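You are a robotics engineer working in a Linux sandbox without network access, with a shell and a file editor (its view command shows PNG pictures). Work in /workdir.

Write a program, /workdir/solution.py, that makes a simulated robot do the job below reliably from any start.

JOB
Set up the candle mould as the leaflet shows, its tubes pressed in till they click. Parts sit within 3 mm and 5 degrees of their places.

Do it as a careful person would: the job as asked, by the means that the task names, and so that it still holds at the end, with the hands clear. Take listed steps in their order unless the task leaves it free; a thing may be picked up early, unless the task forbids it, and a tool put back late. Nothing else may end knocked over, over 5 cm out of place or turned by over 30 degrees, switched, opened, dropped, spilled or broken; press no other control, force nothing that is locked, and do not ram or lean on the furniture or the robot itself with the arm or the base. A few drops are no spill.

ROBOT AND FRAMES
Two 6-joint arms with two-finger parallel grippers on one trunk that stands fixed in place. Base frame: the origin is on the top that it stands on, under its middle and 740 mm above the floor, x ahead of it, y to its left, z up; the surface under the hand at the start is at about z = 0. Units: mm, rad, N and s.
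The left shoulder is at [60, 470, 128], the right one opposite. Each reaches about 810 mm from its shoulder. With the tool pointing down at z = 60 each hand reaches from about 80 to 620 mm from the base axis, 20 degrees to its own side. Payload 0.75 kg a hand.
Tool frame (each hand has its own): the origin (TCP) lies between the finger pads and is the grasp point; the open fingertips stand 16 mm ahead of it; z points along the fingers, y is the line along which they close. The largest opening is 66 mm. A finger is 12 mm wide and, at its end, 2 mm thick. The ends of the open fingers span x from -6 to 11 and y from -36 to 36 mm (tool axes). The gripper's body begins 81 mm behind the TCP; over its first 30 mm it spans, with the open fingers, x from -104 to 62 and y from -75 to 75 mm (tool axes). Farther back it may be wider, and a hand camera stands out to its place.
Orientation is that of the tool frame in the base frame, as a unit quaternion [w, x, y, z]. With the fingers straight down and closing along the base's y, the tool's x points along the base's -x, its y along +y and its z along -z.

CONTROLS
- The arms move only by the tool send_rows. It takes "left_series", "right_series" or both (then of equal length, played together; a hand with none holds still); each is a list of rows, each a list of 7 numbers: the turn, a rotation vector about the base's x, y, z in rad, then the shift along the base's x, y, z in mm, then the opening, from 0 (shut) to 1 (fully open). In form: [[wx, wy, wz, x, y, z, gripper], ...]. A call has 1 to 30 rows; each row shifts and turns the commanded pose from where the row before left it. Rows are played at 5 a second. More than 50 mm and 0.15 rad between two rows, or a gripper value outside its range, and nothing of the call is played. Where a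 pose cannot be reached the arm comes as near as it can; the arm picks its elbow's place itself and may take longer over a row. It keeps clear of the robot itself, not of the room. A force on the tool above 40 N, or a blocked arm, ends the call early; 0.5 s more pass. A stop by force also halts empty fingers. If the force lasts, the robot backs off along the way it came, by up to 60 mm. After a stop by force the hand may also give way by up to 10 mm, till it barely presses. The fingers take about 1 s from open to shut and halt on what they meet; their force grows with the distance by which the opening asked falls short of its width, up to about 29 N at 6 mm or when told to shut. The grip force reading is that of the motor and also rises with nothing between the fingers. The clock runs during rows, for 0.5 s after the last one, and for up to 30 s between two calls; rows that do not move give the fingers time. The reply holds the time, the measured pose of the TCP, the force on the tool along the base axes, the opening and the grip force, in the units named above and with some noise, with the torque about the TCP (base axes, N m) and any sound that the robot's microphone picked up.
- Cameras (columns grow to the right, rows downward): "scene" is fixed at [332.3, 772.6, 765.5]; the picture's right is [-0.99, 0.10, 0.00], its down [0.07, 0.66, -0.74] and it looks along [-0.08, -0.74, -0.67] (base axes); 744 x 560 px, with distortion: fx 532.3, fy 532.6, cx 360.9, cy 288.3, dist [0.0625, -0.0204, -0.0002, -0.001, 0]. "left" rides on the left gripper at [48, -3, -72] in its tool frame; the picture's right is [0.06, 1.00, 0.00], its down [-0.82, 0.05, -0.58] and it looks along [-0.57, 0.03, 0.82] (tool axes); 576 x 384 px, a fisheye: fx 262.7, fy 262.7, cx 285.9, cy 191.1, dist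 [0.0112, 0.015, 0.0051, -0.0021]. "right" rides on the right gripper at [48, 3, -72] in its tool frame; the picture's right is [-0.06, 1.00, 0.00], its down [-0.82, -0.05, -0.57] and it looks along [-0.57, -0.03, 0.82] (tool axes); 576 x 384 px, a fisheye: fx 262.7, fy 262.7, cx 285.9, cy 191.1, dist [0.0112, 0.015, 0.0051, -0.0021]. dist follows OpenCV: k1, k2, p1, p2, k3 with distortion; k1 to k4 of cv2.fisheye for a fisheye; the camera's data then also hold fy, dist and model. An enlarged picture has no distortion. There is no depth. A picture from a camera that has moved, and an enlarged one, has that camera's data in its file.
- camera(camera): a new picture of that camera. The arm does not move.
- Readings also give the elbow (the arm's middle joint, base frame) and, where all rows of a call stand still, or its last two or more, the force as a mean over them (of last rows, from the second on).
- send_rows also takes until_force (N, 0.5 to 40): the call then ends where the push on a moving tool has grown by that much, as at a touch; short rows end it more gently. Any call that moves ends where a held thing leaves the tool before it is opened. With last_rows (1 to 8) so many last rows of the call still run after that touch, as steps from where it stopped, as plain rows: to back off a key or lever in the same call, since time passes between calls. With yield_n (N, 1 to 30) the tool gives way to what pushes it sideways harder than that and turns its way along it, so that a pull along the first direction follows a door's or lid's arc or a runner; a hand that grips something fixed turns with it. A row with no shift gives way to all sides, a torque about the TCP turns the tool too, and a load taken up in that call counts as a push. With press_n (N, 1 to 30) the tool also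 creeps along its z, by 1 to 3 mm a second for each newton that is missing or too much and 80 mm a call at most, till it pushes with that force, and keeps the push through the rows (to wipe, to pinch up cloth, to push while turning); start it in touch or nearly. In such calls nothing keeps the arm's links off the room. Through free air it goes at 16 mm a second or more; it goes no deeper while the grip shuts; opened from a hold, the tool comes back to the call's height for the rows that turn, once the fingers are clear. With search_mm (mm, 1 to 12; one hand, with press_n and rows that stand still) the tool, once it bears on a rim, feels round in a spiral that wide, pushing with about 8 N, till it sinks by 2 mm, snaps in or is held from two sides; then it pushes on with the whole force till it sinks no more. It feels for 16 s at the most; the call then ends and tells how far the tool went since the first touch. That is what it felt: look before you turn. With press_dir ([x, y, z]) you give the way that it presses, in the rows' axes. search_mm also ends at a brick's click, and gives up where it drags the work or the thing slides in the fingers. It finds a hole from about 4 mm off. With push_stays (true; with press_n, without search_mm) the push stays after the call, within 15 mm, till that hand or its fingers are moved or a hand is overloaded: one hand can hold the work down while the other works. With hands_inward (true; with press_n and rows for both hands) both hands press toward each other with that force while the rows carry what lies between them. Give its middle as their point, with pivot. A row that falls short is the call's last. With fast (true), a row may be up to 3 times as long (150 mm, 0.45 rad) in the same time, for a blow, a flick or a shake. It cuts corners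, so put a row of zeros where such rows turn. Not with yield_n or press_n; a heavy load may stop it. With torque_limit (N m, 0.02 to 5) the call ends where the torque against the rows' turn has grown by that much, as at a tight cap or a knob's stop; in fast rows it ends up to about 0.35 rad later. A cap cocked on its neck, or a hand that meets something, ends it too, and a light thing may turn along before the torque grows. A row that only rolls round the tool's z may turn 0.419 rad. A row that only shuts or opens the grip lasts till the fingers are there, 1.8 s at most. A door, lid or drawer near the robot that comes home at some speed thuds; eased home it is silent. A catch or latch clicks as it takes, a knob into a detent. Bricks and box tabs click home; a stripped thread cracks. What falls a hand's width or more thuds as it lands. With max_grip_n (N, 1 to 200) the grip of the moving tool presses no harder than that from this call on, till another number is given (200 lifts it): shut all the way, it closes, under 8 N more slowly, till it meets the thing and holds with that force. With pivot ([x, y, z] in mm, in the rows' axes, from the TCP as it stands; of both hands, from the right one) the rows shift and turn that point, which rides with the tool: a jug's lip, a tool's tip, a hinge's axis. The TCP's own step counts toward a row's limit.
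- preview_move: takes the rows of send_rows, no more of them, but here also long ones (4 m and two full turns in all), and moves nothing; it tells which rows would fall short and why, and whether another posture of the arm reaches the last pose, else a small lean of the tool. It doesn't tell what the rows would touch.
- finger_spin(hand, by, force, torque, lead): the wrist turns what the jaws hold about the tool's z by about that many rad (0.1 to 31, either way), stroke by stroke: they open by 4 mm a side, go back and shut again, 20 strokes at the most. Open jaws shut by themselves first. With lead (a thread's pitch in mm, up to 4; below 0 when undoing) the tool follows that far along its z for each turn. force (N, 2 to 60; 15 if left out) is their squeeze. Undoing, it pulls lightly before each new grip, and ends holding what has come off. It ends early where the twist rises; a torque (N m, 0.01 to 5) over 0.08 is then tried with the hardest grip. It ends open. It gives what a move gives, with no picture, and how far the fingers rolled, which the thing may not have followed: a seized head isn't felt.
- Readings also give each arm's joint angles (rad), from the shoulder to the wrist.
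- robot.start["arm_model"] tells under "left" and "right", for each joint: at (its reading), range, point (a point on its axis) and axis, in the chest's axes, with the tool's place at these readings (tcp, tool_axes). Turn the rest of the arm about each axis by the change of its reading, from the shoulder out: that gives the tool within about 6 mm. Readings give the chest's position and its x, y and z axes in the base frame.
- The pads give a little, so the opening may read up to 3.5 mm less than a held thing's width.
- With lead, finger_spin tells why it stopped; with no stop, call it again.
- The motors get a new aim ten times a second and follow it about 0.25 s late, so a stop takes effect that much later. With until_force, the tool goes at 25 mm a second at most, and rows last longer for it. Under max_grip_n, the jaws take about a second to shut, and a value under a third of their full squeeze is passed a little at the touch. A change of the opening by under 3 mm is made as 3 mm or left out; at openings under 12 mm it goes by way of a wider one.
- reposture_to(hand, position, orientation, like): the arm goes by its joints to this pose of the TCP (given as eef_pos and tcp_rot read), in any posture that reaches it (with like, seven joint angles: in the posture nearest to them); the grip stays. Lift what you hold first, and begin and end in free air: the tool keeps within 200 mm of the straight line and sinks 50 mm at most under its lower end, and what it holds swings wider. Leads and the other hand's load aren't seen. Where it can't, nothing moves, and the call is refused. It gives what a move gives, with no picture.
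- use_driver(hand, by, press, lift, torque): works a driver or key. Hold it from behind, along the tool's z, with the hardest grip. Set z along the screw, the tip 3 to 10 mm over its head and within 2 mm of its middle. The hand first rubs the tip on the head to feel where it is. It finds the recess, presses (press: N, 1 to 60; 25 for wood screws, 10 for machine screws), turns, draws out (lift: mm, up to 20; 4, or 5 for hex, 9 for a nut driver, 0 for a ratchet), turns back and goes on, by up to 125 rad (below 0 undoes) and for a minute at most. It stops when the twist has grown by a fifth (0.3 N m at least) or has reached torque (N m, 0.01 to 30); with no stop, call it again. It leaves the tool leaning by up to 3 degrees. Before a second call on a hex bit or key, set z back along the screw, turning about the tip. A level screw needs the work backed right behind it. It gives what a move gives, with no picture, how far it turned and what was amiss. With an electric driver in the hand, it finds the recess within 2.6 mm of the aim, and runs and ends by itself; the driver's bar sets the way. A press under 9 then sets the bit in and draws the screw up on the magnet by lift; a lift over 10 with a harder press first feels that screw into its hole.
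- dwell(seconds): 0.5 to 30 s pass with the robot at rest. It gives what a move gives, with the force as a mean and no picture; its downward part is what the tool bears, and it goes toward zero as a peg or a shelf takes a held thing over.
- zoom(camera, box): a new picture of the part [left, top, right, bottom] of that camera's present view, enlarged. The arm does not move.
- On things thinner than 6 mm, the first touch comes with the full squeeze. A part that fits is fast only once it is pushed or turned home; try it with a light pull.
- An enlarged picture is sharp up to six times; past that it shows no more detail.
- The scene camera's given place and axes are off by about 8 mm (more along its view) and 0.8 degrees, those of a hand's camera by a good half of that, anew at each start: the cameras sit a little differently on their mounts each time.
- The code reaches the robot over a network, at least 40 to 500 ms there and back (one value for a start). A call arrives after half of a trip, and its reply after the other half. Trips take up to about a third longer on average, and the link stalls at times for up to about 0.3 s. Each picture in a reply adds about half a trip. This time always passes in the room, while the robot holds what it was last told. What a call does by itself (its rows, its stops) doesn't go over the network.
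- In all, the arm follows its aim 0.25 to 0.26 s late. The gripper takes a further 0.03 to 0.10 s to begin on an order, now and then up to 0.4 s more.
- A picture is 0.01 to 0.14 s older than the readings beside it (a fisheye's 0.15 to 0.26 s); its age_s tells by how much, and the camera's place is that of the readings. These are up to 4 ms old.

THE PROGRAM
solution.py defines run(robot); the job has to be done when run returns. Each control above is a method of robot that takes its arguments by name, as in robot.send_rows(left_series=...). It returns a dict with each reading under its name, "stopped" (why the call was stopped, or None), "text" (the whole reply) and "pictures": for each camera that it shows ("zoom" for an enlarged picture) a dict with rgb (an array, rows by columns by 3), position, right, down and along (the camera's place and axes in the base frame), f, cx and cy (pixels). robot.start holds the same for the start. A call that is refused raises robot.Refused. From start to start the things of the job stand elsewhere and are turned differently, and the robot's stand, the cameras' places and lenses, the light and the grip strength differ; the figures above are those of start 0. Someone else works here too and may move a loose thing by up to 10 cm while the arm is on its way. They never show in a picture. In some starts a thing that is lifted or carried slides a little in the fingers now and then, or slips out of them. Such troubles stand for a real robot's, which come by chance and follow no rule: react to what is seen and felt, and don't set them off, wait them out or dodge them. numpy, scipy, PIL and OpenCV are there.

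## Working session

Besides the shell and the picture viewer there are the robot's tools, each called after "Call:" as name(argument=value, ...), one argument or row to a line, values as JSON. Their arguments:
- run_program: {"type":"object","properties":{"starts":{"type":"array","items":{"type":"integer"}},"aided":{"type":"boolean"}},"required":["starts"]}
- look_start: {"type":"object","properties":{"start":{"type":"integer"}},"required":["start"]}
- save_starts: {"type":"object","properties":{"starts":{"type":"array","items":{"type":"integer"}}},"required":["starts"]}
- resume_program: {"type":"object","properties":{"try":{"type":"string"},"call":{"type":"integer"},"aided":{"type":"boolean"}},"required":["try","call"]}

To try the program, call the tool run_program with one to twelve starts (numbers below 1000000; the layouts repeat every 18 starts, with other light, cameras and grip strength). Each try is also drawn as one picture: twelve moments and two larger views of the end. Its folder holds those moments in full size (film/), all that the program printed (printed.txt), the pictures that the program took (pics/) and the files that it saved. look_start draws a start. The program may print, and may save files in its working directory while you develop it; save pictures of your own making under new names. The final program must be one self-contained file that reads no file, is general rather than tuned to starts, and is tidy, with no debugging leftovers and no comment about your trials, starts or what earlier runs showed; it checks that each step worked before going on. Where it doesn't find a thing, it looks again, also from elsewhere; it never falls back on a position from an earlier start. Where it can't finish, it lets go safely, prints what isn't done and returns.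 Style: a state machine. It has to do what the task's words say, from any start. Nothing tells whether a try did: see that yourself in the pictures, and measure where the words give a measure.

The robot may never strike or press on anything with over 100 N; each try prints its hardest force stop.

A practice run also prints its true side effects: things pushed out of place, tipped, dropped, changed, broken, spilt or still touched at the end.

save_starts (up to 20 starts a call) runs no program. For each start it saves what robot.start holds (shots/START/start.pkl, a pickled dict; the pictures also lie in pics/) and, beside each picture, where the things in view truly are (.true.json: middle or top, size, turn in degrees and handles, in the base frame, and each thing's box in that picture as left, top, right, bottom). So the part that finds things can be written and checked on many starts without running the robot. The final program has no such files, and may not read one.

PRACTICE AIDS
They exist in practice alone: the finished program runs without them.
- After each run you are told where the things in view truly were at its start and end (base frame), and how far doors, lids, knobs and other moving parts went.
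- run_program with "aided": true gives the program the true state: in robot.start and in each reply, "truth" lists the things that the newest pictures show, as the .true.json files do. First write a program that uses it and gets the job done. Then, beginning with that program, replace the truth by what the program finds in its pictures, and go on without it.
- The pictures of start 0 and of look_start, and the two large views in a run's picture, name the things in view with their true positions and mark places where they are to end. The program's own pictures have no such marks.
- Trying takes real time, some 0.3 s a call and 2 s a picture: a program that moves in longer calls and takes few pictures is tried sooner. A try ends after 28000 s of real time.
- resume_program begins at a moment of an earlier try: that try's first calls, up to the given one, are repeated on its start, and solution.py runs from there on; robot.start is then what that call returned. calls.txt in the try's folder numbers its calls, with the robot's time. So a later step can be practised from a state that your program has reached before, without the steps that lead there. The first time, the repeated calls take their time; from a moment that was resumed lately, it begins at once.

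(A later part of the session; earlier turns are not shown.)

```bash
cd /workdir; ls; ls src dev tmp runs; wc -l src/*.py dev/*.py; cat src/a_geom.py src/b_shape.py
```

```text
dev
pics
runs
shots
solution.py
src
start0
tmp
dev:
__pycache__
build.sh
cam0.py
dv.py
e1.py
kin0.py
rec.py

runs:
002_start1
003_start7
004_start7
005_start25
005_start43
005_start7
006_start7

src:
a_geom.py
b_shape.py
c_parts.py
d_view.py
e_arm.py
f_room.py

tmp:
g1.py
g2.py
g3.py
g4.py
g5.py
geo.pkl
k1.pkl
k1.py
k2.py
k3.py
m1.png
m2.png
mont.py
o.py
tile.py
tile0.png
tile1.png
tile2.png
tile3.png
tile4.png
v1.py
   96 src/a_geom.py
  151 src/b_shape.py
  136 src/c_parts.py
  207 src/d_view.py
  231 src/e_arm.py
   94 src/f_room.py
   26 dev/cam0.py
   56 dev/dv.py
   29 dev/e1.py
   47 dev/kin0.py
   12 dev/rec.py
 1085 total
import itertools
from dataclasses import dataclass, field

import cv2
import numpy as np
from scipy.optimize import least_squares
from scipy.spatial import ConvexHull
from scipy.spatial.transform import Rotation

X, Y, Z = np.eye(3)
DEG = np.pi / 180


# ------------------------------------------------------------------ poses (4 x 4 matrices, mm)

def unit(v):
    v = np.asarray(v, float)
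    return v / np.maximum(np.linalg.norm(v, axis=-1, keepdims=True), 1e-12)


def wrap(angle):
    return (angle + np.pi) % (2 * np.pi) - np.pi


def rot(vector):
    return cv2.Rodrigues(np.asarray(vector, float))[0]


def rotvec(matrix):
    return Rotation.from_matrix(matrix[:3, :3]).as_rotvec()


def spin(axis, angles):
    """Turns about axis 0, 1 or 2, one for each angle."""
    angles = np.asarray(angles, float)
    i, j = (axis + 1) % 3, (axis + 2) % 3
    out = np.zeros(angles.shape + (3, 3))
    out[..., axis, axis] = 1
    out[..., i, i] = out[..., j, j] = np.cos(angles)
    out[..., j, i] = np.sin(angles)
    out[..., i, j] = -out[..., j, i]
    return out


def pose(place=(0, 0, 0), turn=None):
    place, turn = np.asarray(place, float), np.eye(3) if turn is None else turn
    out = np.zeros(np.broadcast_shapes(place.shape[:-1], turn.shape[:-2]) + (4, 4))
    out[..., :3, :3], out[..., :3, 3], out[..., 3, 3] = turn, place, 1
    return out


def flat_pose(x, y, yaw, z=0.0):
    return pose((x, y, z), rot(Z * yaw))


def inv(T):
    return pose(-T[:3, :3].T @ T[:3, 3], T[:3, :3].T)


def apply(T, points):
    points = np.asarray(points, float) @ np.swapaxes(T[..., :3, :3], -1, -2)
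    return points + (T[:3, 3] if T.ndim == 2 else T[..., None, :3, 3])


def shifted(T, shift):
    return pose(T[..., :3, 3] + shift, T[..., :3, :3])


def twisted(T, twist):
    """T turned about its own origin and shifted, both along the outer axes."""
    return pose(T[:3, 3] + twist[3:], rot(twist[:3]) @ T[:3, :3])


def twist_between(A, B):
    return np.r_[rotvec(B[:3, :3] @ A[:3, :3].T), B[:3, 3] - A[:3, 3]]


def yaw_of(v):
    return np.arctan2(v[1], v[0])


def angle_between(a, b):
    return np.arccos(np.clip(unit(a) @ unit(b), -1, 1))


def turn_onto(a, b):
    return rot(unit(np.cross(a, b)) * angle_between(a, b))


def slides(*directions):
    """Ways in which a pose may be off, as twists of one standard deviation."""
    return np.array([np.r_[0, 0, 0, d] for d in directions], float)


def turns(T, pivot, *axes):
    return np.array([np.r_[a, np.cross(a, T[:3, 3] - pivot)] for a in axes], float)


# ------------------------------------------------------------------ shapes

@dataclass
class Solid:
    """An upright box or cylinder, with round holes (x, y, radius) right through it."""
    lo: np.ndarray
    hi: np.ndarray
    round: bool = False
    holes: tuple = ()

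    def blocks(self, points, eye):
        """Which of the points does it hide from the eye?"""
        lo, hi = self.lo + 0.2, self.hi - 0.2
        way = eye - points
        way = np.where(np.abs(way) < 1e-9, 1e-9, way)
        a, b = (lo - points) / way, (hi - points) / way
        enter = np.maximum(np.minimum(a, b).max(1), 0)
        leave = np.minimum(np.maximum(a, b).min(1), 1)

        def through(x, y, radius):
            p, d = points[:, :2] - (x, y), way[:, :2]
            dd = (d * d).sum(1)
            middle = -(p * d).sum(1) / dd
            half = middle ** 2 - ((p * p).sum(1) - radius ** 2) / dd
            half = np.where(half > 0, np.sqrt(np.abs(half)), -1)
            return middle - half, middle + half

        if self.round:
            a, b = through(*(lo + hi)[:2] / 2, (hi[0] - lo[0]) / 2)
            enter, leave = np.maximum(enter, a), np.minimum(leave, b)
        hidden = leave > enter
        for x, y, radius in self.holes:
            a, b = through(x, y, radius + 0.2)
            hidden &= ~((a <= enter) & (b >= leave))
        return hidden

    def distance(self, points):
        gap = np.abs(points - (self.lo + self.hi) / 2) - (self.hi - self.lo) / 2
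        if self.round:
            side = np.linalg.norm(points[..., :2] - (self.lo + self.hi)[:2] / 2, axis=-1)
            gap = np.stack([side - (self.hi[0] - self.lo[0]) / 2, gap[..., 2]], -1)
        return np.linalg.norm(np.maximum(gap, 0), axis=-1) + np.minimum(gap.max(-1), 0)


class Hull:
    """The convex solid around some points."""

    def __init__(self, corners):
        self.planes = np.unique(ConvexHull(corners).equations.round(6), axis=0)

    def blocks(self, points, eye):
        height = points @ self.planes[:, :3].T + self.planes[:, 3] + 0.2
        slope = (eye - points) @ self.planes[:, :3].T
        meet = -height / np.where(np.abs(slope) < 1e-9, 1e-9, slope)
        enter = np.where(slope < -1e-9, meet, 0).max(1, initial=0)
        return np.where(slope < -1e-9, 1, meet).min(1, initial=1) > enter

    def distance(self, points):
        return (points @ self.planes[:, :3].T + self.planes[:, 3]).max(-1)


class Shape:
    """A rigid thing: solids that hide and collide, and the edges that a picture shows of it."""

    def __init__(self, step=3.0):
        self.step, self.solids, self.barrels = step, [], []
        self.points, self.tangents = np.zeros((0, 3)), np.zeros((0, 3))

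    def _edge(self, points, tangents):
        self.points = np.vstack([self.points, points])
        self.tangents = np.vstack([self.tangents, np.broadcast_to(tangents, points.shape)])
        return self

    def line(self, *corners):
        for a, b in zip(np.array(corners[:-1], float), np.array(corners[1:], float)):
            n = max(2, int(np.linalg.norm(b - a) / self.step))
            self._edge(a + np.outer((np.arange(n) + 0.5) / n, b - a), unit(b - a))
        return self

    def circle(self, x, radius, z, count=None):
        count = count or max(14, int(2 * np.pi * radius / (0.8 * self.step)))
        a = np.arange(count) * 2 * np.pi / count
        c, s = np.cos(a), np.sin(a)
        return self._edge(np.c_[x + radius * c, radius * s, z + 0 * a], np.c_[-s, c, 0 * a])

    def rectangle(self, x0, x1, y0, y1, z):
        return self.line((x0, y0, z), (x1, y0, z), (x1, y1, z), (x0, y1, z), (x0, y0, z))

    def box(self, xs, ys, zs, holes=(), edges="top foot posts"):
        lo, hi = np.sort(np.array([xs, ys, zs], float)).T
        self.solids.append(Solid(lo, hi, False, holes))
        for name, z in (("top", hi[2]), ("foot", lo[2])):
            if name in edges:
                self.rectangle(lo[0], hi[0], lo[1], hi[1], z)
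        if "posts" in edges:
            for x, y in itertools.product(xs, ys):
                self.line((x, y, lo[2]), (x, y, hi[2]))
        return self

    def cylinder(self, x, radius, zs, bore=None, edges="top foot sides"):
        holes = ((x, 0, bore),) if bore else ()
        self.solids.append(Solid(np.array([x - radius, -radius, zs[0]]),
                                 np.array([x + radius, radius, zs[1]]), True, holes))
        for name, z in (("top", zs[1]), ("foot", zs[0])):
            if name in edges:
                self.circle(x, radius, z)
        if "sides" in edges:
            self.barrels.append((x, radius, zs))
        return self

    def hull(self, corners):
        self.solids.append(Hull(corners))
        return self

    def joined(self, *placed):
        """A new shape: this one with others set into it, each given as (shape, shift)."""
        out = Shape(self.step)
        for shape, shift in ((self, (0, 0, 0)), *placed):
            x, y, z = shift = np.array(shift, float)
            out._edge(shape.points + shift, shape.tangents)
            out.barrels += [(bx + x, r, (z0 + z, z1 + z)) for bx, r, (z0, z1) in shape.barrels]
            out.solids += [Solid(s.lo + shift, s.hi + shift, s.round,
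                                 tuple((hx + x, hy + y, r) for hx, hy, r in s.holes))
                           for s in shape.solids]
        return out

    def outline(self, eye):
        """Edge points and their directions, with the barrels' sides as seen from the eye."""
        points, tangents = [self.points], [self.tangents]
        for x, radius, (z0, z1) in self.barrels:
            out = eye[:2] - (x, 0)
            if np.linalg.norm(out) < radius * 1.05:
                continue
            n = max(2, int((z1 - z0) / self.step))
            z = z0 + (np.arange(n) + 0.5) / n * (z1 - z0)
            for side in (-1, 1):
                a = yaw_of(out) + side * np.arccos(radius / np.linalg.norm(out))
                points.append(np.c_[0 * z + x + radius * np.cos(a), 0 * z + radius * np.sin(a), z])
                tangents.append(np.tile(Z, (n, 1)))
        return np.vstack(points), np.vstack(tangents)

    def blocks(self, points, eye):
        hidden = np.zeros(len(points), bool)
        for solid in self.solids:
            hidden |= solid.blocks(points, eye)
        return hidden

    def distance(self, points):
        return np.min([solid.distance(points) for solid in self.solids], axis=0)
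```

```bash
cd /workdir; cat src/c_parts.py src/d_view.py
```

```text
# ------------------------------------------------------------------ the mould and its surroundings

SLOTS = (-60.0, 0.0, 60.0)      # sockets and holes, along the x of the base, pan, bar and blocks
SOCKET_FLOOR, SOCKET_RIM = 20.0, 35.7
TUBE_LENGTH, FLANGE_TOP = 120.0, 114.0
SADDLE_FLOOR, SADDLE_TOP = 14.5, 24.5
BAR_HEIGHT = 17.7
PIN_SHAFT, PIN_LENGTH = 130.0, 148.0
PIN_BLOCK_TOP, PIN_IN_BLOCK = 50.0, 5.5


def both(a):
    return -a, a


def base_shape():
    shape = Shape().box(both(104.7), both(42.1), (0, 18.2), edges="top")
    shape.rectangle(*both(104.9), *both(41.9), 1.1)
    shape.box(both(125), both(10), (0, 4), edges="")
    for x in SLOTS:
        shape.cylinder(x, 17.9, (SOCKET_FLOOR, SOCKET_RIM), bore=13.15)
        shape.circle(x, 14.7, SOCKET_RIM).circle(x, 13.15, SOCKET_RIM - 1.9)
    return shape


def tube_shape():
    shape = Shape(2.5).cylinder(0, 12.95, (2, 110), edges="sides").circle(0, 12.4, 0.3)
    shape.cylinder(0, 16.35, (110, FLANGE_TOP))
    shape.cylinder(0, 12.0, (FLANGE_TOP, TUBE_LENGTH - 0.5), bore=9.5, edges="")
    return shape.circle(0, 11.5, TUBE_LENGTH).circle(0, 9.5, TUBE_LENGTH)


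def pan_shape():
    shape = Shape(2.5).box(both(95), both(26.45), (0, 3), [(x, 0, 13.6) for x in SLOTS], "foot")
    for x in SLOTS:
        shape.circle(x, 13.6, 3)
    for k in (-1, 1):
        shape.box(both(93.5), (24.1 * k, 26.45 * k), (0, 15.75), edges="top")
        shape.box((93.5 * k, 95 * k), both(24), (0, 24.3), edges="top")
        shape.box((80 * k, 93.5 * k), both(13.1), (3, SADDLE_FLOOR), edges="")
        shape.line((80 * k, -8.4, SADDLE_FLOOR), (80 * k, 8.4, SADDLE_FLOOR))
        for j in (-1, 1):
            shape.box((80 * k, 93.5 * k), (8.4 * j, 13.1 * j), (3, SADDLE_TOP), edges="top")
    return shape


def bar_shape():
    shape = Shape(2.5).box(both(90.5), both(8.05), (0, BAR_HEIGHT), [(x, 0, 4.4) for x in SLOTS])
    for x in SLOTS:
        shape.circle(x, 4.4, BAR_HEIGHT).circle(x, 2.4, BAR_HEIGHT - 2.1)
    return shape


def pin_shape():
    shape = Shape(2.0).cylinder(0, 1.9, (3, PIN_SHAFT), edges="sides")
    shape.cylinder(0, 7.8, (PIN_SHAFT, PIN_LENGTH - 3), edges="foot sides")
    return shape.circle(0, 5.9, PIN_LENGTH)


def block_shape(length, height, hole):
    shape = Shape().box(both(length / 2), both(25), (0, height))
    for x in SLOTS:
        shape.circle(x, hole, height)
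    return shape


def leaflet_shape():
    side = ((-96.5, 0), (39, 265), (96.5, 0))
    shape = Shape(8).hull([(x, y, z) for x in both(210) for y, z in side])
    return shape.line(*[(x, *side[k]) for x, k in ((-210, 0), (210, 0), (210, 1), (-210, 1), (-210, 0))])


def finger_shape(gap):
    """Both fingers in the tool's axes, with the edges that the hand's own camera sees."""
    shape = Shape(1.0)
    sections = ((15.5, -1.5, 8.3, 0, 1.6), (-12, -11.6, 13.7, 2.7, 14), (-30, -18.2, 21, 4.5, 23),
                (-48, -25, 28, 6.3, 26), (-72, -18, 20, 7, 26))
    for k in (-1, 1):
        def at(x, y, z):
            return x, k * (gap / 2 + y), z
        shape.line(at(8.32, -0.06, 15.5), at(-1.55, -0.06, 15.5), at(-16.39, 4.06, -25))
        shape.line(at(8.32, 1.58, 15.5), at(13.67, 13.94, -12))
        shape.hull([at(x, y, z) for z, x0, x1, y0, y1 in sections for x in (x0, x1) for y in (y0, y1)])
    return shape.box((-20, 20), both(75), (-96, -72), edges="")


def hand_balls(gap):
    """Balls (x, y, z, radius) that fill the gripper, in the tool's axes; the bulky parts padded."""
    finger = [(x, y, z, r) for z, xs, y, r in (
        (14.7, (-0.8, 7.5), 0.9, 0.9), (8, (-2.3, 7.6), 2.8, 2.2), (0, (-3.6, 7.6), 5, 3.7),
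        (-10, (-5.5, 8), 7.8, 5.5), (-22, (-8, 10), 11.5, 8), (-38, (-13, 1, 16), 14.5, 12),
        (-58, (-10, 10), 15, 14)) for x in xs]
    body = [(x, y, -84, 18) for x in (-8, 8) for y in range(-63, 64, 21)]
    body += [(30, 0, -80, 13), (48, 0, -79, 18), (-15, 0, -112, 35), (-50, 0, -120, 22),
             (-88, 8, -112, 32), (-88, -8, -112, 32)]
    return np.array([(x, k * (gap / 2 + y), z, r) for k in (-1, 1) for x, y, z, r in finger] + body)


def ball_row(a, b, radius, count):
    return np.c_[np.linspace(a, b, count), np.full(count, radius)]


SHAPES = {"base": base_shape(), "tube": tube_shape(), "pan": pan_shape(), "bar": bar_shape(),
          "pin": pin_shape(), "tube block": block_shape(180, 22, 14),
          "pin block": block_shape(170, PIN_BLOCK_TOP, 3.3), "leaflet": leaflet_shape()}
PART_BALLS = {
    "tube": np.vstack([ball_row((0, 0, 10), (0, 0, 95), 14, 7), [(0, 0, 108, 18)]]),
    "pan": np.vstack([ball_row((-84, y, 12), (84, y, 12), 15, 9) for y in both(14)]),
    "bar": ball_row((-83, 0, 9), (83, 0, 9), 11, 13),
    "pin": np.vstack([ball_row((0, 0, 3), (0, 0, 125), 5, 14), [(0, 0, 139, 11)]])}
MAST = Shape().cylinder(0, 50, (0, 46), edges="").cylinder(0, 38, (0, 90), edges="").hull(
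    [(x + 24 * np.cos(a), 24 * np.sin(a), z) for x, z in ((3, 60), (-170, 600))
     for a in np.arange(8) * np.pi / 4])
ARM_FOOT = Shape().cylinder(0, 108, (0, 20), edges="").cylinder(0, 66, (0, 150), edges="").box(
    (-190, 0), both(55), (0, 75), edges="")


@dataclass(eq=False)
class Thing:
    kind: str
    T: np.ndarray
    slot: float = None      # where along the base it has been set in; None while it is loose

    @property
    def shape(self):
        return SHAPES[self.kind]

    @property
    def upright(self):
        return self.T[2, 2] > 0.9

    @property
    def middle(self):
        return apply(self.T, Z * {"tube": TUBE_LENGTH / 2, "pin": PIN_LENGTH - 9}.get(self.kind, 10))


# ------------------------------------------------------------------ pictures

def lens_project(lens, points):
    """Pixels of points that are given in the camera's axes."""
    x, y, z = np.moveaxis(np.asarray(points, float), -1, 0)
    if lens.get("model") == "fisheye":
        r = np.hypot(x, y) + 1e-9
        t = np.arctan2(r, z)
        scale = t * np.polyval(np.r_[lens["dist"][::-1], 1], t * t) / r
    else:
        scale = 1 / np.maximum(z, 1e-3)
        if "dist" in lens:
            r2 = np.minimum((x * x + y * y) * scale ** 2, 1.5)
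            scale = scale * (1 + r2 * (lens["dist"][0] + r2 * lens["dist"][1]))
    return np.stack([lens["f"] * x * scale + lens["cx"],
                     lens.get("fy", lens["f"]) * y * scale + lens["cy"]], -1)


def camera_pose(picture):
    u, _, v = np.linalg.svd(np.array([picture[k] for k in ("right", "down", "along")], float).T)
    return pose(picture["position"], u @ v)


def sample(image, pixels, border=0):
    pixels = np.asarray(pixels, np.float32)
    grid = pixels if pixels.ndim == 3 else pixels.reshape(1, -1, 2)
    out = cv2.remap(image, grid, None, cv2.INTER_LINEAR, borderValue=border)
    return out.reshape(pixels.shape[:-1] + image.shape[2:])


class View:
    """A picture, the best guess at its camera's pose, and the edges in it."""
    BINS = 8

    def __init__(self, picture, T=None):
        self.lens, self.rgb = picture, np.ascontiguousarray(picture["rgb"])
        self.T = camera_pose(picture) if T is None else T
        self.covered = np.zeros(self.rgb.shape[:2], np.uint8)
        self._tensor = self._chamfer = None

    @property
    def eye(self):
        return self.T[:3, 3]

    def project(self, points):
        return lens_project(self.lens, apply(inv(self.T), points))

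    def shows(self, points):
        uv = self.project(points)
        height, width = self.covered.shape
        inside = (uv > 3).all(-1) & (uv[..., 0] < width - 4) & (uv[..., 1] < height - 4)
        inside &= (np.asarray(points) - self.eye) @ self.T[:3, 2] > 5
        uv = np.where(inside[..., None], uv, 0).astype(int)
        return inside & (self.covered[uv[..., 1], uv[..., 0]] == 0)

    @property
    def tensor(self):
        """Colour gradients as (xx, xy, yy), in units of the weakest step that counts as an edge."""
        if self._tensor is None:
            image = np.sqrt(cv2.GaussianBlur(self.rgb.astype(np.float32), (0, 0), 1.0) + 12)
            grey = image.mean(2, keepdims=True)
            image = grey + 2.2 * cv2.GaussianBlur(image - grey, (0, 0), 0.7)
            gx, gy = (cv2.Sobel(image, -1, *d, ksize=3) / 8 for d in ((1, 0), (0, 1)))
            tensor = np.dstack([(a * b).sum(2) for a, b in ((gx, gx), (gx, gy), (gy, gy))])
            grain = np.median(tensor[..., 0] + tensor[..., 2])
            self._tensor = tensor / max(3.5 * grain, 0.045 ** 2)
        return self._tensor

    @property
    def chamfer(self):
        """For each direction, how far every pixel is from an edge that faces that way."""
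        if self._chamfer is None:
            xx, xy, yy = np.moveaxis(self.tensor, 2, 0)
            facing = np.arctan2(2 * xy, xx - yy) / 2
            strength = 100 * np.sqrt(np.minimum(xx + yy, 9e4))
            gx, gy = ((strength * f(facing)).astype(np.int16) for f in (np.cos, np.sin))
            edges = cv2.Canny(gx, gy, 110, 220, L2gradient=True) > 0
            maps = []
            for k in range(self.BINS):
                near = np.abs(wrap(2 * (facing - k * np.pi / self.BINS))) < 1.8 * np.pi / self.BINS
                maps.append(cv2.distanceTransform((~(edges & near)).astype(np.uint8), cv2.DIST_L2, 3))
            self._chamfer = np.array(maps)
        return self._chamfer

    def edges_across(self, pixels, normals, reach, keep=5):
        """The offsets and weights of the clearest edges on each pixel's normal."""
        offsets = np.arange(-reach - 1, reach + 2)
        along = normals[:, ::-1] * (1, -1)
        line = pixels[:, None] + offsets[:, None] * normals[:, None]
        tensor = sum(sample(self.tensor, line + k * along[:, None]) for k in (-1.5, 0, 1.5)) / 3

        def power(n):
            return (tensor * np.c_[n[:, 0] ** 2, 2 * n[:, 0] * n[:, 1], n[:, 1] ** 2][:, None]).sum(2)

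        profile = np.sqrt(np.maximum(power(normals) - 2 * power(along), 0))
        a, b, c = profile[:, :-2], profile[:, 1:-1], profile[:, 2:]
        peak = np.where((b > a) & (b >= c) & (b > 0.7), b, 0)
        where = offsets[1:-1] + np.clip((a - c) / np.minimum(2 * (a - 2 * b + c), -1e-6), -0.5, 0.5)
        best = np.argsort(-peak, 1)[:, :keep]
        peak, where = np.take_along_axis(peak, best, 1), np.take_along_axis(where, best, 1)
        return where, peak / (peak + 2.0)


# ------------------------------------------------------------------ fitting a shape to edges

@dataclass
class Fit:
    T: np.ndarray
    score: float = 0.0      # the share of the visible outline that lies on edges
    count: int = 0          # outline points in view
    merit: float = -np.inf
    cov: np.ndarray = None  # of the twist

    def good(self, score=0.6, count=40):
        return self.score >= score and self.count >= count


class Outline:
    """The visible edge points of a shape in one view, and how they move with its pose."""

    def __init__(self, view, shape, T, others=()):
        points, tangents = shape.outline(apply(inv(T), view.eye))
        keep = view.shows(apply(T, points))
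        points, tangents = points[keep], tangents[keep] @ T[:3, :3].T
        points = apply(T, points)
        for other, place in ((shape, T), *others):
            back = inv(place)
            keep = ~other.blocks(apply(back, points), apply(back, view.eye))
            points, tangents = points[keep], tangents[keep]
        keep = np.abs((unit(points - view.eye) * tangents).sum(1)) < 0.985
        self.view, self.points, tangents = view, points[keep], tangents[keep]
        self.pixels = view.project(self.points)
        self.normals = unit(view.project(self.points + 0.1 * tangents) - self.pixels)[:, ::-1] * (1, -1)
        arms = self.points - T[:3, 3]
        moves = [np.cross(axis, arms) for axis in (X, Y, Z)] + [X, Y, Z]
        steps = [1e-4] * 3 + [1e-2] * 3
        self.motion = np.stack([(view.project(self.points + move * h) - self.pixels) / h
                                for move, h in zip(moves, steps)], -1)
        self.across = np.einsum("ni,nik->nk", self.normals, self.motion)


def search_starts(outline, ways, wanted):
    """Try a grid over the ways that the pose may be off; give the best distinct matches."""
    pick = np.linspace(0, len(outline.pixels) - 1, min(len(outline.pixels), 160)).astype(int)
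    motion = outline.motion[pick] @ ways.T
    _, spread, axes = np.linalg.svd(motion.reshape(-1, len(ways)), full_matrices=False)
    spread = spread / np.sqrt(len(pick))
    step = 3.0
    while np.prod(2 * np.round(2.6 * spread / step) + 1) > 16000:
        step *= 1.12
    halves = np.round(2.6 * spread / step).astype(int)
    grid = np.stack(np.meshgrid(*[np.arange(-n, n + 1) for n in halves], indexing="ij"), -1)
    grid = grid.reshape(-1, len(spread))
    guesses = (grid * step / np.maximum(spread, 1e-6)) @ axes
    keep = (guesses ** 2).sum(1) < 3.3 ** 2
    grid, guesses = grid[keep], guesses[keep]
    chamfer = outline.view.chamfer
    uv = outline.pixels[pick] + (guesses @ motion.reshape(-1, len(ways)).T).reshape(len(guesses), -1, 2)
    uv = np.clip(uv + 0.5, 0, np.array(chamfer.shape[:0:-1]) - 1).astype(np.int32)
    facing = np.round(yaw_of(outline.normals[pick].T) / np.pi * View.BINS).astype(int) % View.BINS
    near = np.maximum(1 - chamfer[facing, uv[..., 1], uv[..., 0]] / (1.3 * step + 1), 0)
    merit = near.mean(1) - 0.004 * (guesses ** 2).sum(1)
    starts = []
    while len(starts) < wanted and merit.max() > 0.1:
        best = merit.argmax()
        starts.append(guesses[best])
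        merit[np.abs(grid - grid[best]).max(1) <= 1] = 0
    return starts, step


def refine(views, shape, T0, ways, z, blur):
    """Pull the outline onto the edges. views: pairs of a view and what else stands in it."""
    for blur in (blur, max(1.6, blur / 2), 1.1, 0.9):
        T = twisted(T0, z @ ways)
        outlines = [Outline(view, shape, T, others) for view, others in views]
        outlines = [o for o in outlines if len(o.pixels)]
        if sum(len(o.pixels) for o in outlines) < 12:
            return Fit(T)
        found = [o.view.edges_across(o.pixels, o.normals, int(2.5 * blur + 3)) for o in outlines]
        where, weight = (np.vstack(part) for part in zip(*found))
        J = np.vstack([o.across for o in outlines]) @ ways.T
        step = np.zeros(len(ways))
        for width in np.geomspace(blur, max(0.9, blur / 2), 5):
            off = where - (J @ step)[:, None]
            belief = weight * np.exp(-off ** 2 / (2 * width ** 2))
            share = belief / (belief.sum(1, keepdims=True) + 0.12)
            trust = 0.35 / width ** 2
            info = J.T @ (J * (trust * share.sum(1))[:, None]) + np.eye(len(ways))
            step += np.linalg.solve(info, trust * J.T @ (share * off).sum(1) - z - step)
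        z = z + step
    off = np.abs(where - (J @ step)[:, None])
    hits = ((off < 1.5) & (weight > 0.3)).any(1)
    merit = (weight * np.exp(-off ** 2 / 3)).max(1).sum() / (len(hits) + 25) - 0.003 * z @ z
    return Fit(twisted(T0, z @ ways), hits.mean(), len(hits), merit, ways.T @ np.linalg.inv(info) @ ways)


def fit_shape(views, shape, T0, ways, tries=4):
    """The pose near T0 at which the shape's outline best matches the views."""
    outline = max((Outline(view, shape, T0, others) for view, others in views),
                  key=lambda o: len(o.pixels))
    if len(outline.pixels) < 12:
        return Fit(T0)
    starts, step = search_starts(outline, ways, tries)
    fits = [refine(views, shape, T0, ways, z, max(2.5, 0.9 * step)) for z in starts]
    return max(fits, key=lambda fit: fit.merit, default=Fit(T0))
```

```bash
cd /workdir; cat src/e_arm.py src/f_room.py; cat dev/build.sh
```

```text
# ------------------------------------------------------------------ the arms

UPPER_ARM, FOREARM, HAND = np.array([59.55, 0, 300.0]), 300.0, 199.7
# The wrist always bends the same way and the elbow stays bent, so no path meets a singular posture.
JOINT_LOW = np.array([-2.4, -1.4, 0.5, -2.95, 0.3, -2.95])
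JOINT_HIGH = np.array([2.4, 1.15, 2.9, 2.95, 2.05, 2.95])
FULL_GAP = 66.0
DROOP = np.array([0, 2.2, 2.5, 4, 6, 60]) * 1e-3            # rad that a joint gives for each N m
STICTION = np.array([4.5, 2, 6.8, 6, 3.5, 6.5]) * 1e-3      # rad that it trails its aim unloaded
STICTION_LOAD = np.array([0, 1.5, 0.87, 0, 0, 0]) * 1e-3    # and for each N m on it


class Arm:
    """Kinematics of one arm. Joint angles q are true ones: the motors' readings plus offsets."""

    def __init__(self, name, start):
        self.name, self.side = name, 1 if name == "left" else -1
        self.shoulder = np.add(start["chest position"], start["arm_model"][name]["point"][1])
        self.offset = np.zeros(6)
        self.lens = start["pictures"][name]
        self.read(start)
        self.given_mount = inv(self.reading) @ camera_pose(self.lens)
        self.mount = self.given_mount
        self.grip = self.gap / FULL_GAP
        self.holding = self.in_hand = None
        self.lag_error = np.zeros((6, 2))
        self.lag_doubt = np.tile(np.diag([3e-3, 1.5e-3]) ** 2, (6, 1, 1))
        self.lose_aim()

    def read(self, reply):
        w, x, y, z = reply[f"{self.name}_tcp_rot"]
        self.reading = pose(reply[f"{self.name}_eef_pos"], Rotation.from_quat([x, y, z, w]).as_matrix())
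        self.motors = np.array(reply[f"{self.name}_joint angles"])[[0, 1, 3, 4, 5, 6]]
        self.motors[[0, 3, 5]] *= -self.side
        self.motors = self.motors_at(self.reading)
        self.gap = reply[f"{self.name}_opening"]

    def motors_at(self, reading):
        """The motors' angles, more finely than they are reported, where the pose tells them."""
        fine = self.solve(reading, limited=False)
        return fine if np.abs(fine - self.motors).max() < 0.03 else self.motors

    @property
    def q(self):
        return self.motors + self.offset

    @property
    def tool(self):
        return self.chain(self.q)[0]

    def chain(self, q):
        """The tool's pose, the elbow, the wrist and the joints' axes."""
        q = np.moveaxis(np.asarray(q, float), -1, 0)
        waist = spin(2, q[0])
        fore = waist @ spin(1, q[1] + q[2])
        elbow = self.shoulder + waist @ spin(1, q[1]) @ UPPER_ARM
        wrist = elbow + FOREARM * fore[..., 2]
        rolled = fore @ spin(2, q[3])
        turn = rolled @ spin(1, q[4]) @ spin(2, q[5])
        axes = (waist[..., 2], waist[..., 1], waist[..., 1], fore[..., 2], rolled[..., 1], turn[..., 2])
        return pose(wrist + HAND * turn[..., 2], turn), elbow, wrist, np.stack(axes, -2)

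    def solve(self, T, limited=True):
        """Joint angles for tool poses; NaN where there are none."""
        x, y, z = np.moveaxis(T[..., :3, 3] - HAND * T[..., :3, 2] - self.shoulder, -1, 0)
        upper, crook = np.linalg.norm(UPPER_ARM), np.arctan2(UPPER_ARM[0], UPPER_ARM[2])
        cos = (x * x + y * y + z * z - upper ** 2 - FOREARM ** 2) / (2 * upper * FOREARM)
        bend = np.arccos(np.where(np.abs(cos) < 1, cos, np.nan))
        lean = np.arctan2(np.hypot(x, y), z) - np.arctan2(FOREARM * np.sin(bend), upper + FOREARM * cos)
        waist = np.arctan2(y, x)
        M = np.swapaxes(spin(2, waist) @ spin(1, lean + bend), -1, -2) @ T[..., :3, :3]
        q = np.stack([waist, lean - crook, bend + crook, np.arctan2(M[..., 1, 2], M[..., 0, 2]),
                      np.arccos(np.clip(M[..., 2, 2], -1, 1)), np.arctan2(M[..., 2, 1], -M[..., 2, 0])], -1)
        if limited:
            q = np.where(((q >= JOINT_LOW) & (q <= JOINT_HIGH)).all(-1, keepdims=True), q, np.nan)
        return q

    def torques(self, q, force, point, last=5):
        """N m about each joint, from a force (N) at a point of the link after joint `last`."""
        _, elbow, wrist, axes = self.chain(q)
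        pivots = np.array([self.shoulder, self.shoulder, elbow, wrist, wrist, wrist])
        return (np.cross(point - pivots, force) * axes).sum(1) / 1000 * (np.arange(6) <= last)

    def lag(self, q, way):
        """How far the aim must lie from q for each joint to stop there when it comes that way."""
        tool, elbow, wrist, _ = self.chain(q)
        weights = ((7.8, 0.3 * self.shoulder + 0.7 * elbow, 1), (7.4, 0.45 * elbow + 0.55 * wrist, 2),
                   (8.8, apply(tool, (-10, 0, -115)), 5))
        load = sum(self.torques(q, -Z * weight, point, last) for weight, point, last in weights)
        middle = self.lag_error[:, 0] - DROOP * load
        return middle + way * (STICTION + STICTION_LOAD * np.abs(load) + self.lag_error[:, 1])

    def learn_lag(self, aim, way, travel):
        """Improve the lag from where a free move ended (a small Kalman filter for each joint)."""
        miss = aim - self.motors - self.lag(self.q, way)
        for j in np.flatnonzero(way):
            doubt = self.lag_doubt[j] + np.diag([0.6e-3 + 3e-3 * min(travel, 1), 0.3e-3]) ** 2
            seen = np.array([1, way[j]])
            gain = doubt @ seen / (seen @ doubt @ seen + 0.8e-3 ** 2)
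            self.lag_error[j] += gain * np.clip(miss[j], -0.02, 0.02)
            self.lag_doubt[j] = doubt - np.outer(gain, seen @ doubt)
        self.lag_error[:, 1] = np.clip(self.lag_error[:, 1], -0.7 * STICTION, 0.008)

    def lose_aim(self):
        """The robot has set its own aim, near where the tool is."""
        self.aim = self.motors + self.lag(self.q, 0)
        self.lag_doubt[:, 0, 0] += 8e-3 ** 2

    def balls(self, q, gap=None):
        """Centres and radii of balls that fill the gripper, then the wrist, forearm and upper arm."""
        tool, elbow, wrist, _ = self.chain(q)
        hand = hand_balls(self.gap if gap is None else gap)
        links = [apply(tool, (-8, 0, -150)).reshape(wrist.shape), wrist]
        links += [wrist + (elbow - wrist) * t for t in np.linspace(0.15, 1, 7)]
        links += [elbow + (self.shoulder - elbow) * t for t in np.linspace(0.17, 0.85, 5)]
        centres = np.concatenate([apply(tool, hand[:, :3]), np.stack(links, -2)], -2)
        return centres, np.r_[hand[:, 3], 42, 45, np.full(12, 38)]


def ball_gaps(centres, radii, other_centres, other_radii):
    apart = np.linalg.norm(centres[..., :, None, :] - other_centres[..., None, :, :], axis=-1)
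    return (apart - radii[:, None] - other_radii).min((-1, -2))


class Stopped(Exception):
    """A move ended early."""


class Rig:
    """The robot's two arms and cameras."""
    STILL = 6e-4    # rad: a joint that is this near its goal is left alone

    def __init__(self, robot):
        self.robot = robot
        self.arms = [Arm(name, robot.start) for name in ("left", "right")]
        self.heard = ""

    def other(self, arm):
        return self.arms[arm is self.arms[0]]

    def play(self, arm, aims, grip=None, **options):
        """Lead the motors' aim through these joint angles, one row for each where it can."""
        arm.grip = arm.grip if grip is None else grip
        rows = []
        for aim in aims:
            turn = twist_between(arm.chain(arm.aim)[0], arm.chain(aim)[0])
            pieces = int(max(np.linalg.norm(turn[:3]) / 0.14, np.linalg.norm(turn[3:]) / 47)) + 1
            poses = arm.chain(np.linspace(arm.aim, aim, pieces + 1))[0]
            rows += [[*map(float, twist_between(a, b)), float(arm.grip)] for a, b in zip(poses, poses[1:])]
            arm.aim = np.array(aim)
        for chunk in np.array_split(rows, -(-len(rows) // 30)):
            reply = self.robot.send_rows(**{f"{arm.name}_series": chunk.tolist()}, **options)
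            for each in self.arms:
                each.read(reply)
            self.heard += reply["text"]
            if reply["stopped"]:
                arm.lose_aim()
                raise Stopped(reply["stopped"])

    def follow(self, arm, path, free=True, rest=True, **options):
        """Move through joint angles, a row apart, aiming ahead by each joint's stiction."""
        start = last = arm.q
        way, aims = np.zeros(6), []
        for q in path:
            moving = np.abs(q - last) > self.STILL
            way, last = np.where(moving, np.sign(q - last), way), np.where(moving, q, last)
            aims.append(q - arm.offset + arm.lag(q, way))
        ease = [path[-1] - arm.offset + arm.lag(path[-1], 0)] if rest else []
        self.play(arm, aims + aims[-1:] * 2 + ease, **options)
        if free:
            arm.learn_lag(aims[-1], way, np.abs(path[-1] - start).max())

    def travel(self, arm, corners, speed=36.0):
        """Move along straight pieces in joint space, starting and ending gently."""
        dense = np.vstack([np.linspace(a, b, 40, endpoint=False)
                           for a, b in zip([arm.q, *corners], corners)] + [corners[-1]])
        places = arm.chain(dense)[0][:, :3, 3]
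        cost = np.maximum(np.linalg.norm(np.diff(places, axis=0), axis=1) / speed,
                          np.abs(np.diff(dense, axis=0)).max(1) / 0.11)
        clock = np.r_[0, np.cumsum(cost + 1e-9)]
        steps = np.arange(int(clock[-1]) + 3)
        pace = np.minimum(1, 0.4 * np.minimum(steps + 1, steps[::-1] + 0.7))
        times = np.cumsum(pace) / pace.sum() * clock[-1]
        self.follow(arm, np.array([np.interp(times, clock, joint) for joint in dense.T]).T)

    def line(self, arm, goal, speed=12.0, **options):
        """Move the tool straight to a pose."""
        start = arm.tool
        move = twist_between(start, goal)
        count = int(max(np.linalg.norm(move[3:]) / speed, np.linalg.norm(move[:3]) / 0.06)) + 1
        path = arm.solve(np.array([twisted(start, move * (k + 1) / count) for k in range(count)]), False)
        if not np.abs(np.diff(np.vstack([arm.q, path]), axis=0)).max() < 0.6:
            raise Stopped("the arm cannot follow that line")
        self.follow(arm, path, **options)

    def settle(self, arm, goal, point=(0, 0, 0), within=0.5, tries=4):
        """Correct the pose till a point of the tool is where the goal puts it."""
        for _ in range(tries):
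            off = np.linalg.norm(apply(arm.tool, point) - apply(goal, point))
            if off < within and np.linalg.norm(twist_between(arm.tool, goal)[:3]) < 0.5 * DEG:
                return
            self.line(arm, goal)

    def set_gap(self, arm, gap):
        if abs(gap / FULL_GAP - arm.grip) > 0.01:
            self.play(arm, [arm.aim] * 3, grip=gap / FULL_GAP)

    def view(self, arm, around=None):
        """The hand camera's whole picture, or an enlarged one that holds the points given."""
        if around is None:
            picture = self.robot.camera(camera=arm.name)["pictures"][arm.name]
        else:
            uv = lens_project(arm.lens, apply(inv(arm.tool @ arm.mount), around))
            size = np.array(arm.lens["rgb"].shape[1::-1])
            low, high = np.clip(uv.min(0) - 6, 0, size - 40), np.clip(uv.max(0) + 6, 40, size)
            box = [*np.minimum(low, high - 40), *np.maximum(high, low + 40)]
            picture = self.robot.zoom(camera=arm.name, box=[int(v) for v in box])["pictures"]["zoom"]
        view = View(picture)
        view.arm, view.gap, view.motors = arm, arm.gap, arm.motors_at(view.T @ inv(arm.given_mount))
        view.other_arm = self.other(arm).balls(self.other(arm).q)
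        return place_view(view)


def place_view(view):
    """Give a hand camera's view its pose, by the arm's present calibration."""
    view.tool = view.arm.chain(view.motors + view.arm.offset)[0]
    view.T = view.tool @ view.arm.mount
    view.fingers = (finger_shape(view.gap), view.tool)
    return view


# ------------------------------------------------------------------ keeping clear

class Room:
    """What stands on the table, and ways for an arm between it."""

    def __init__(self, rig):
        self.rig, self.things = rig, []
        self.fixed = [(MAST, np.eye(4))] + [(ARM_FOOT, pose(a.shoulder * (1, 1, 0))) for a in rig.arms]
        self.random = np.random.default_rng(0)

    def all(self, kind):
        return [thing for thing in self.things if thing.kind == kind]

    def one(self, kind):
        return next(iter(self.all(kind)), None)

    def scenery(self, *without):
        return [(thing.shape, thing.T) for thing in self.things if thing not in without]

    def clearance(self, arm, q, gap=None, load=None, without=(), floor=0.0, other_arm=True):
        """The least room (mm) around the arm in each posture. load: a part's kind and pose in the hand."""
        q = np.asarray(q)
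        out = np.full(q.shape[:-1], -np.inf)
        valid = ~np.isnan(q).any(-1)
        if not valid.any():
            return out
        centres, radii = arm.balls(q[valid], gap)
        links, link_radii = centres[:, -12:], radii[-12:]
        centres, radii = centres[:, :-5], radii[:-5]
        if load:
            balls = PART_BALLS[load[0]]
            carried = apply(arm.chain(q[valid])[0] @ load[1], balls[:, :3])
            centres, radii = np.concatenate([carried, centres], 1), np.r_[balls[:, 3], radii]
        room = (centres[..., 2] - radii).min(1) - floor
        for shape, T in self.fixed + self.scenery(*without):
            room = np.minimum(room, (shape.distance(apply(inv(T), centres)) - radii).min(1))
        bulky = np.flatnonzero(radii[:-9] > 12.5)
        room = np.minimum(room, 22 + ball_gaps(centres[:, bulky], radii[bulky], links[:, :7], link_radii[:7]))
        room = np.minimum(room, ball_gaps(centres[:, :-7], radii[:-7], links[:, 7:], link_radii[7:]))
        if other_arm:
            other = self.rig.other(arm)
            room = np.minimum(room, ball_gaps(centres, radii, *other.balls(other.q)) - 20)
        out[valid] = room
        return out

    def route(self, arm, goal, margin=25.0, floor=0.0):
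        """Corners of a clear way in joint space, or None. Near its ends it may be as tight as they are."""
        load = (arm.holding.kind, arm.in_hand) if arm.holding else None
        ends = np.array([arm.q, goal])
        end_room = self.clearance(arm, ends, load=load, floor=floor)
        end_places = arm.chain(ends)[0][:, :3, 3]

        def clear(a, b):
            q = np.linspace(a, b, int(np.abs(b - a).max() / 0.035) + 3)
            away = np.linalg.norm(arm.chain(q)[0][:, None, :3, 3] - end_places, axis=-1)
            need = np.minimum(margin, (end_room - 2 + 0.2 * away).min(1))
            return (self.clearance(arm, q, load=load, floor=floor) >= need).all()

        def raised(q):
            tool = arm.chain(q)[0]
            inward = unit((arm.shoulder - tool[:3, 3]) * (1, 1, 0))
            lifts = [Z * up + inward * back for up in (0, 40, 90, 150, 220) for back in (0, 40, 90)]
            found = arm.solve(shifted(tool, np.array(lifts[3:])))
            return [q] + [p for p in found[~np.isnan(found).any(1)] if clear(q, p)]

        if clear(*ends):
            return [goal]
        starts, goals = raised(ends[0]), raised(goal)
        ways = [[a, b] for a in starts for b in goals]
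        for _ in range(60):
            a, b = (side[self.random.integers(len(side))] for side in (starts, goals))
            via = (a + b) / 2 + self.random.normal((0, -0.4, 0, 0, 0, 0), (0.3, 0.3, 0.3, 0.6, 0.4, 0.6))
            ways.append([a, np.clip(via, JOINT_LOW, JOINT_HIGH), b])
        weights = np.array([3, 3, 2, 1, 1, 0.5])
        ways.sort(key=lambda way: np.linalg.norm(np.diff([ends[0], *way, goal], axis=0) * weights, axis=1).sum())
        for way in ways:
            if all(clear(a, b) for a, b in zip(way, way[1:])):
                return [*way, goal]
        return None

    def go(self, arm, goal, **limits):
        corners = self.route(arm, goal, **limits) or self.route(arm, goal, margin=12, **limits)
        if corners is None:
            raise Stopped("there is no clear way")
        self.rig.travel(arm, corners)

    def viewpoints(self, arm, eye, target, floor=0.0):
        """Postures that put the hand's camera at the eye, looking at the target; the nearest first."""
        level = pose(eye, turn_onto(Z, np.subtract(target, eye)) if np.ptp(np.subtract(target, eye)[:2]) else spin(0, np.pi))
        q = arm.solve(level @ pose(turn=spin(2, np.arange(0, 360, 10) * DEG)) @ inv(arm.mount))
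        q = q[self.clearance(arm, q, floor=floor, other_arm=False) > 12]
        return q[np.argsort(np.abs(q - arm.q).sum(1))]
#!/bin/bash
cd /workdir; cat src/[a-y]_*.py "$@" > solution.py; python3 -m py_compile solution.py && wc -l solution.py
```

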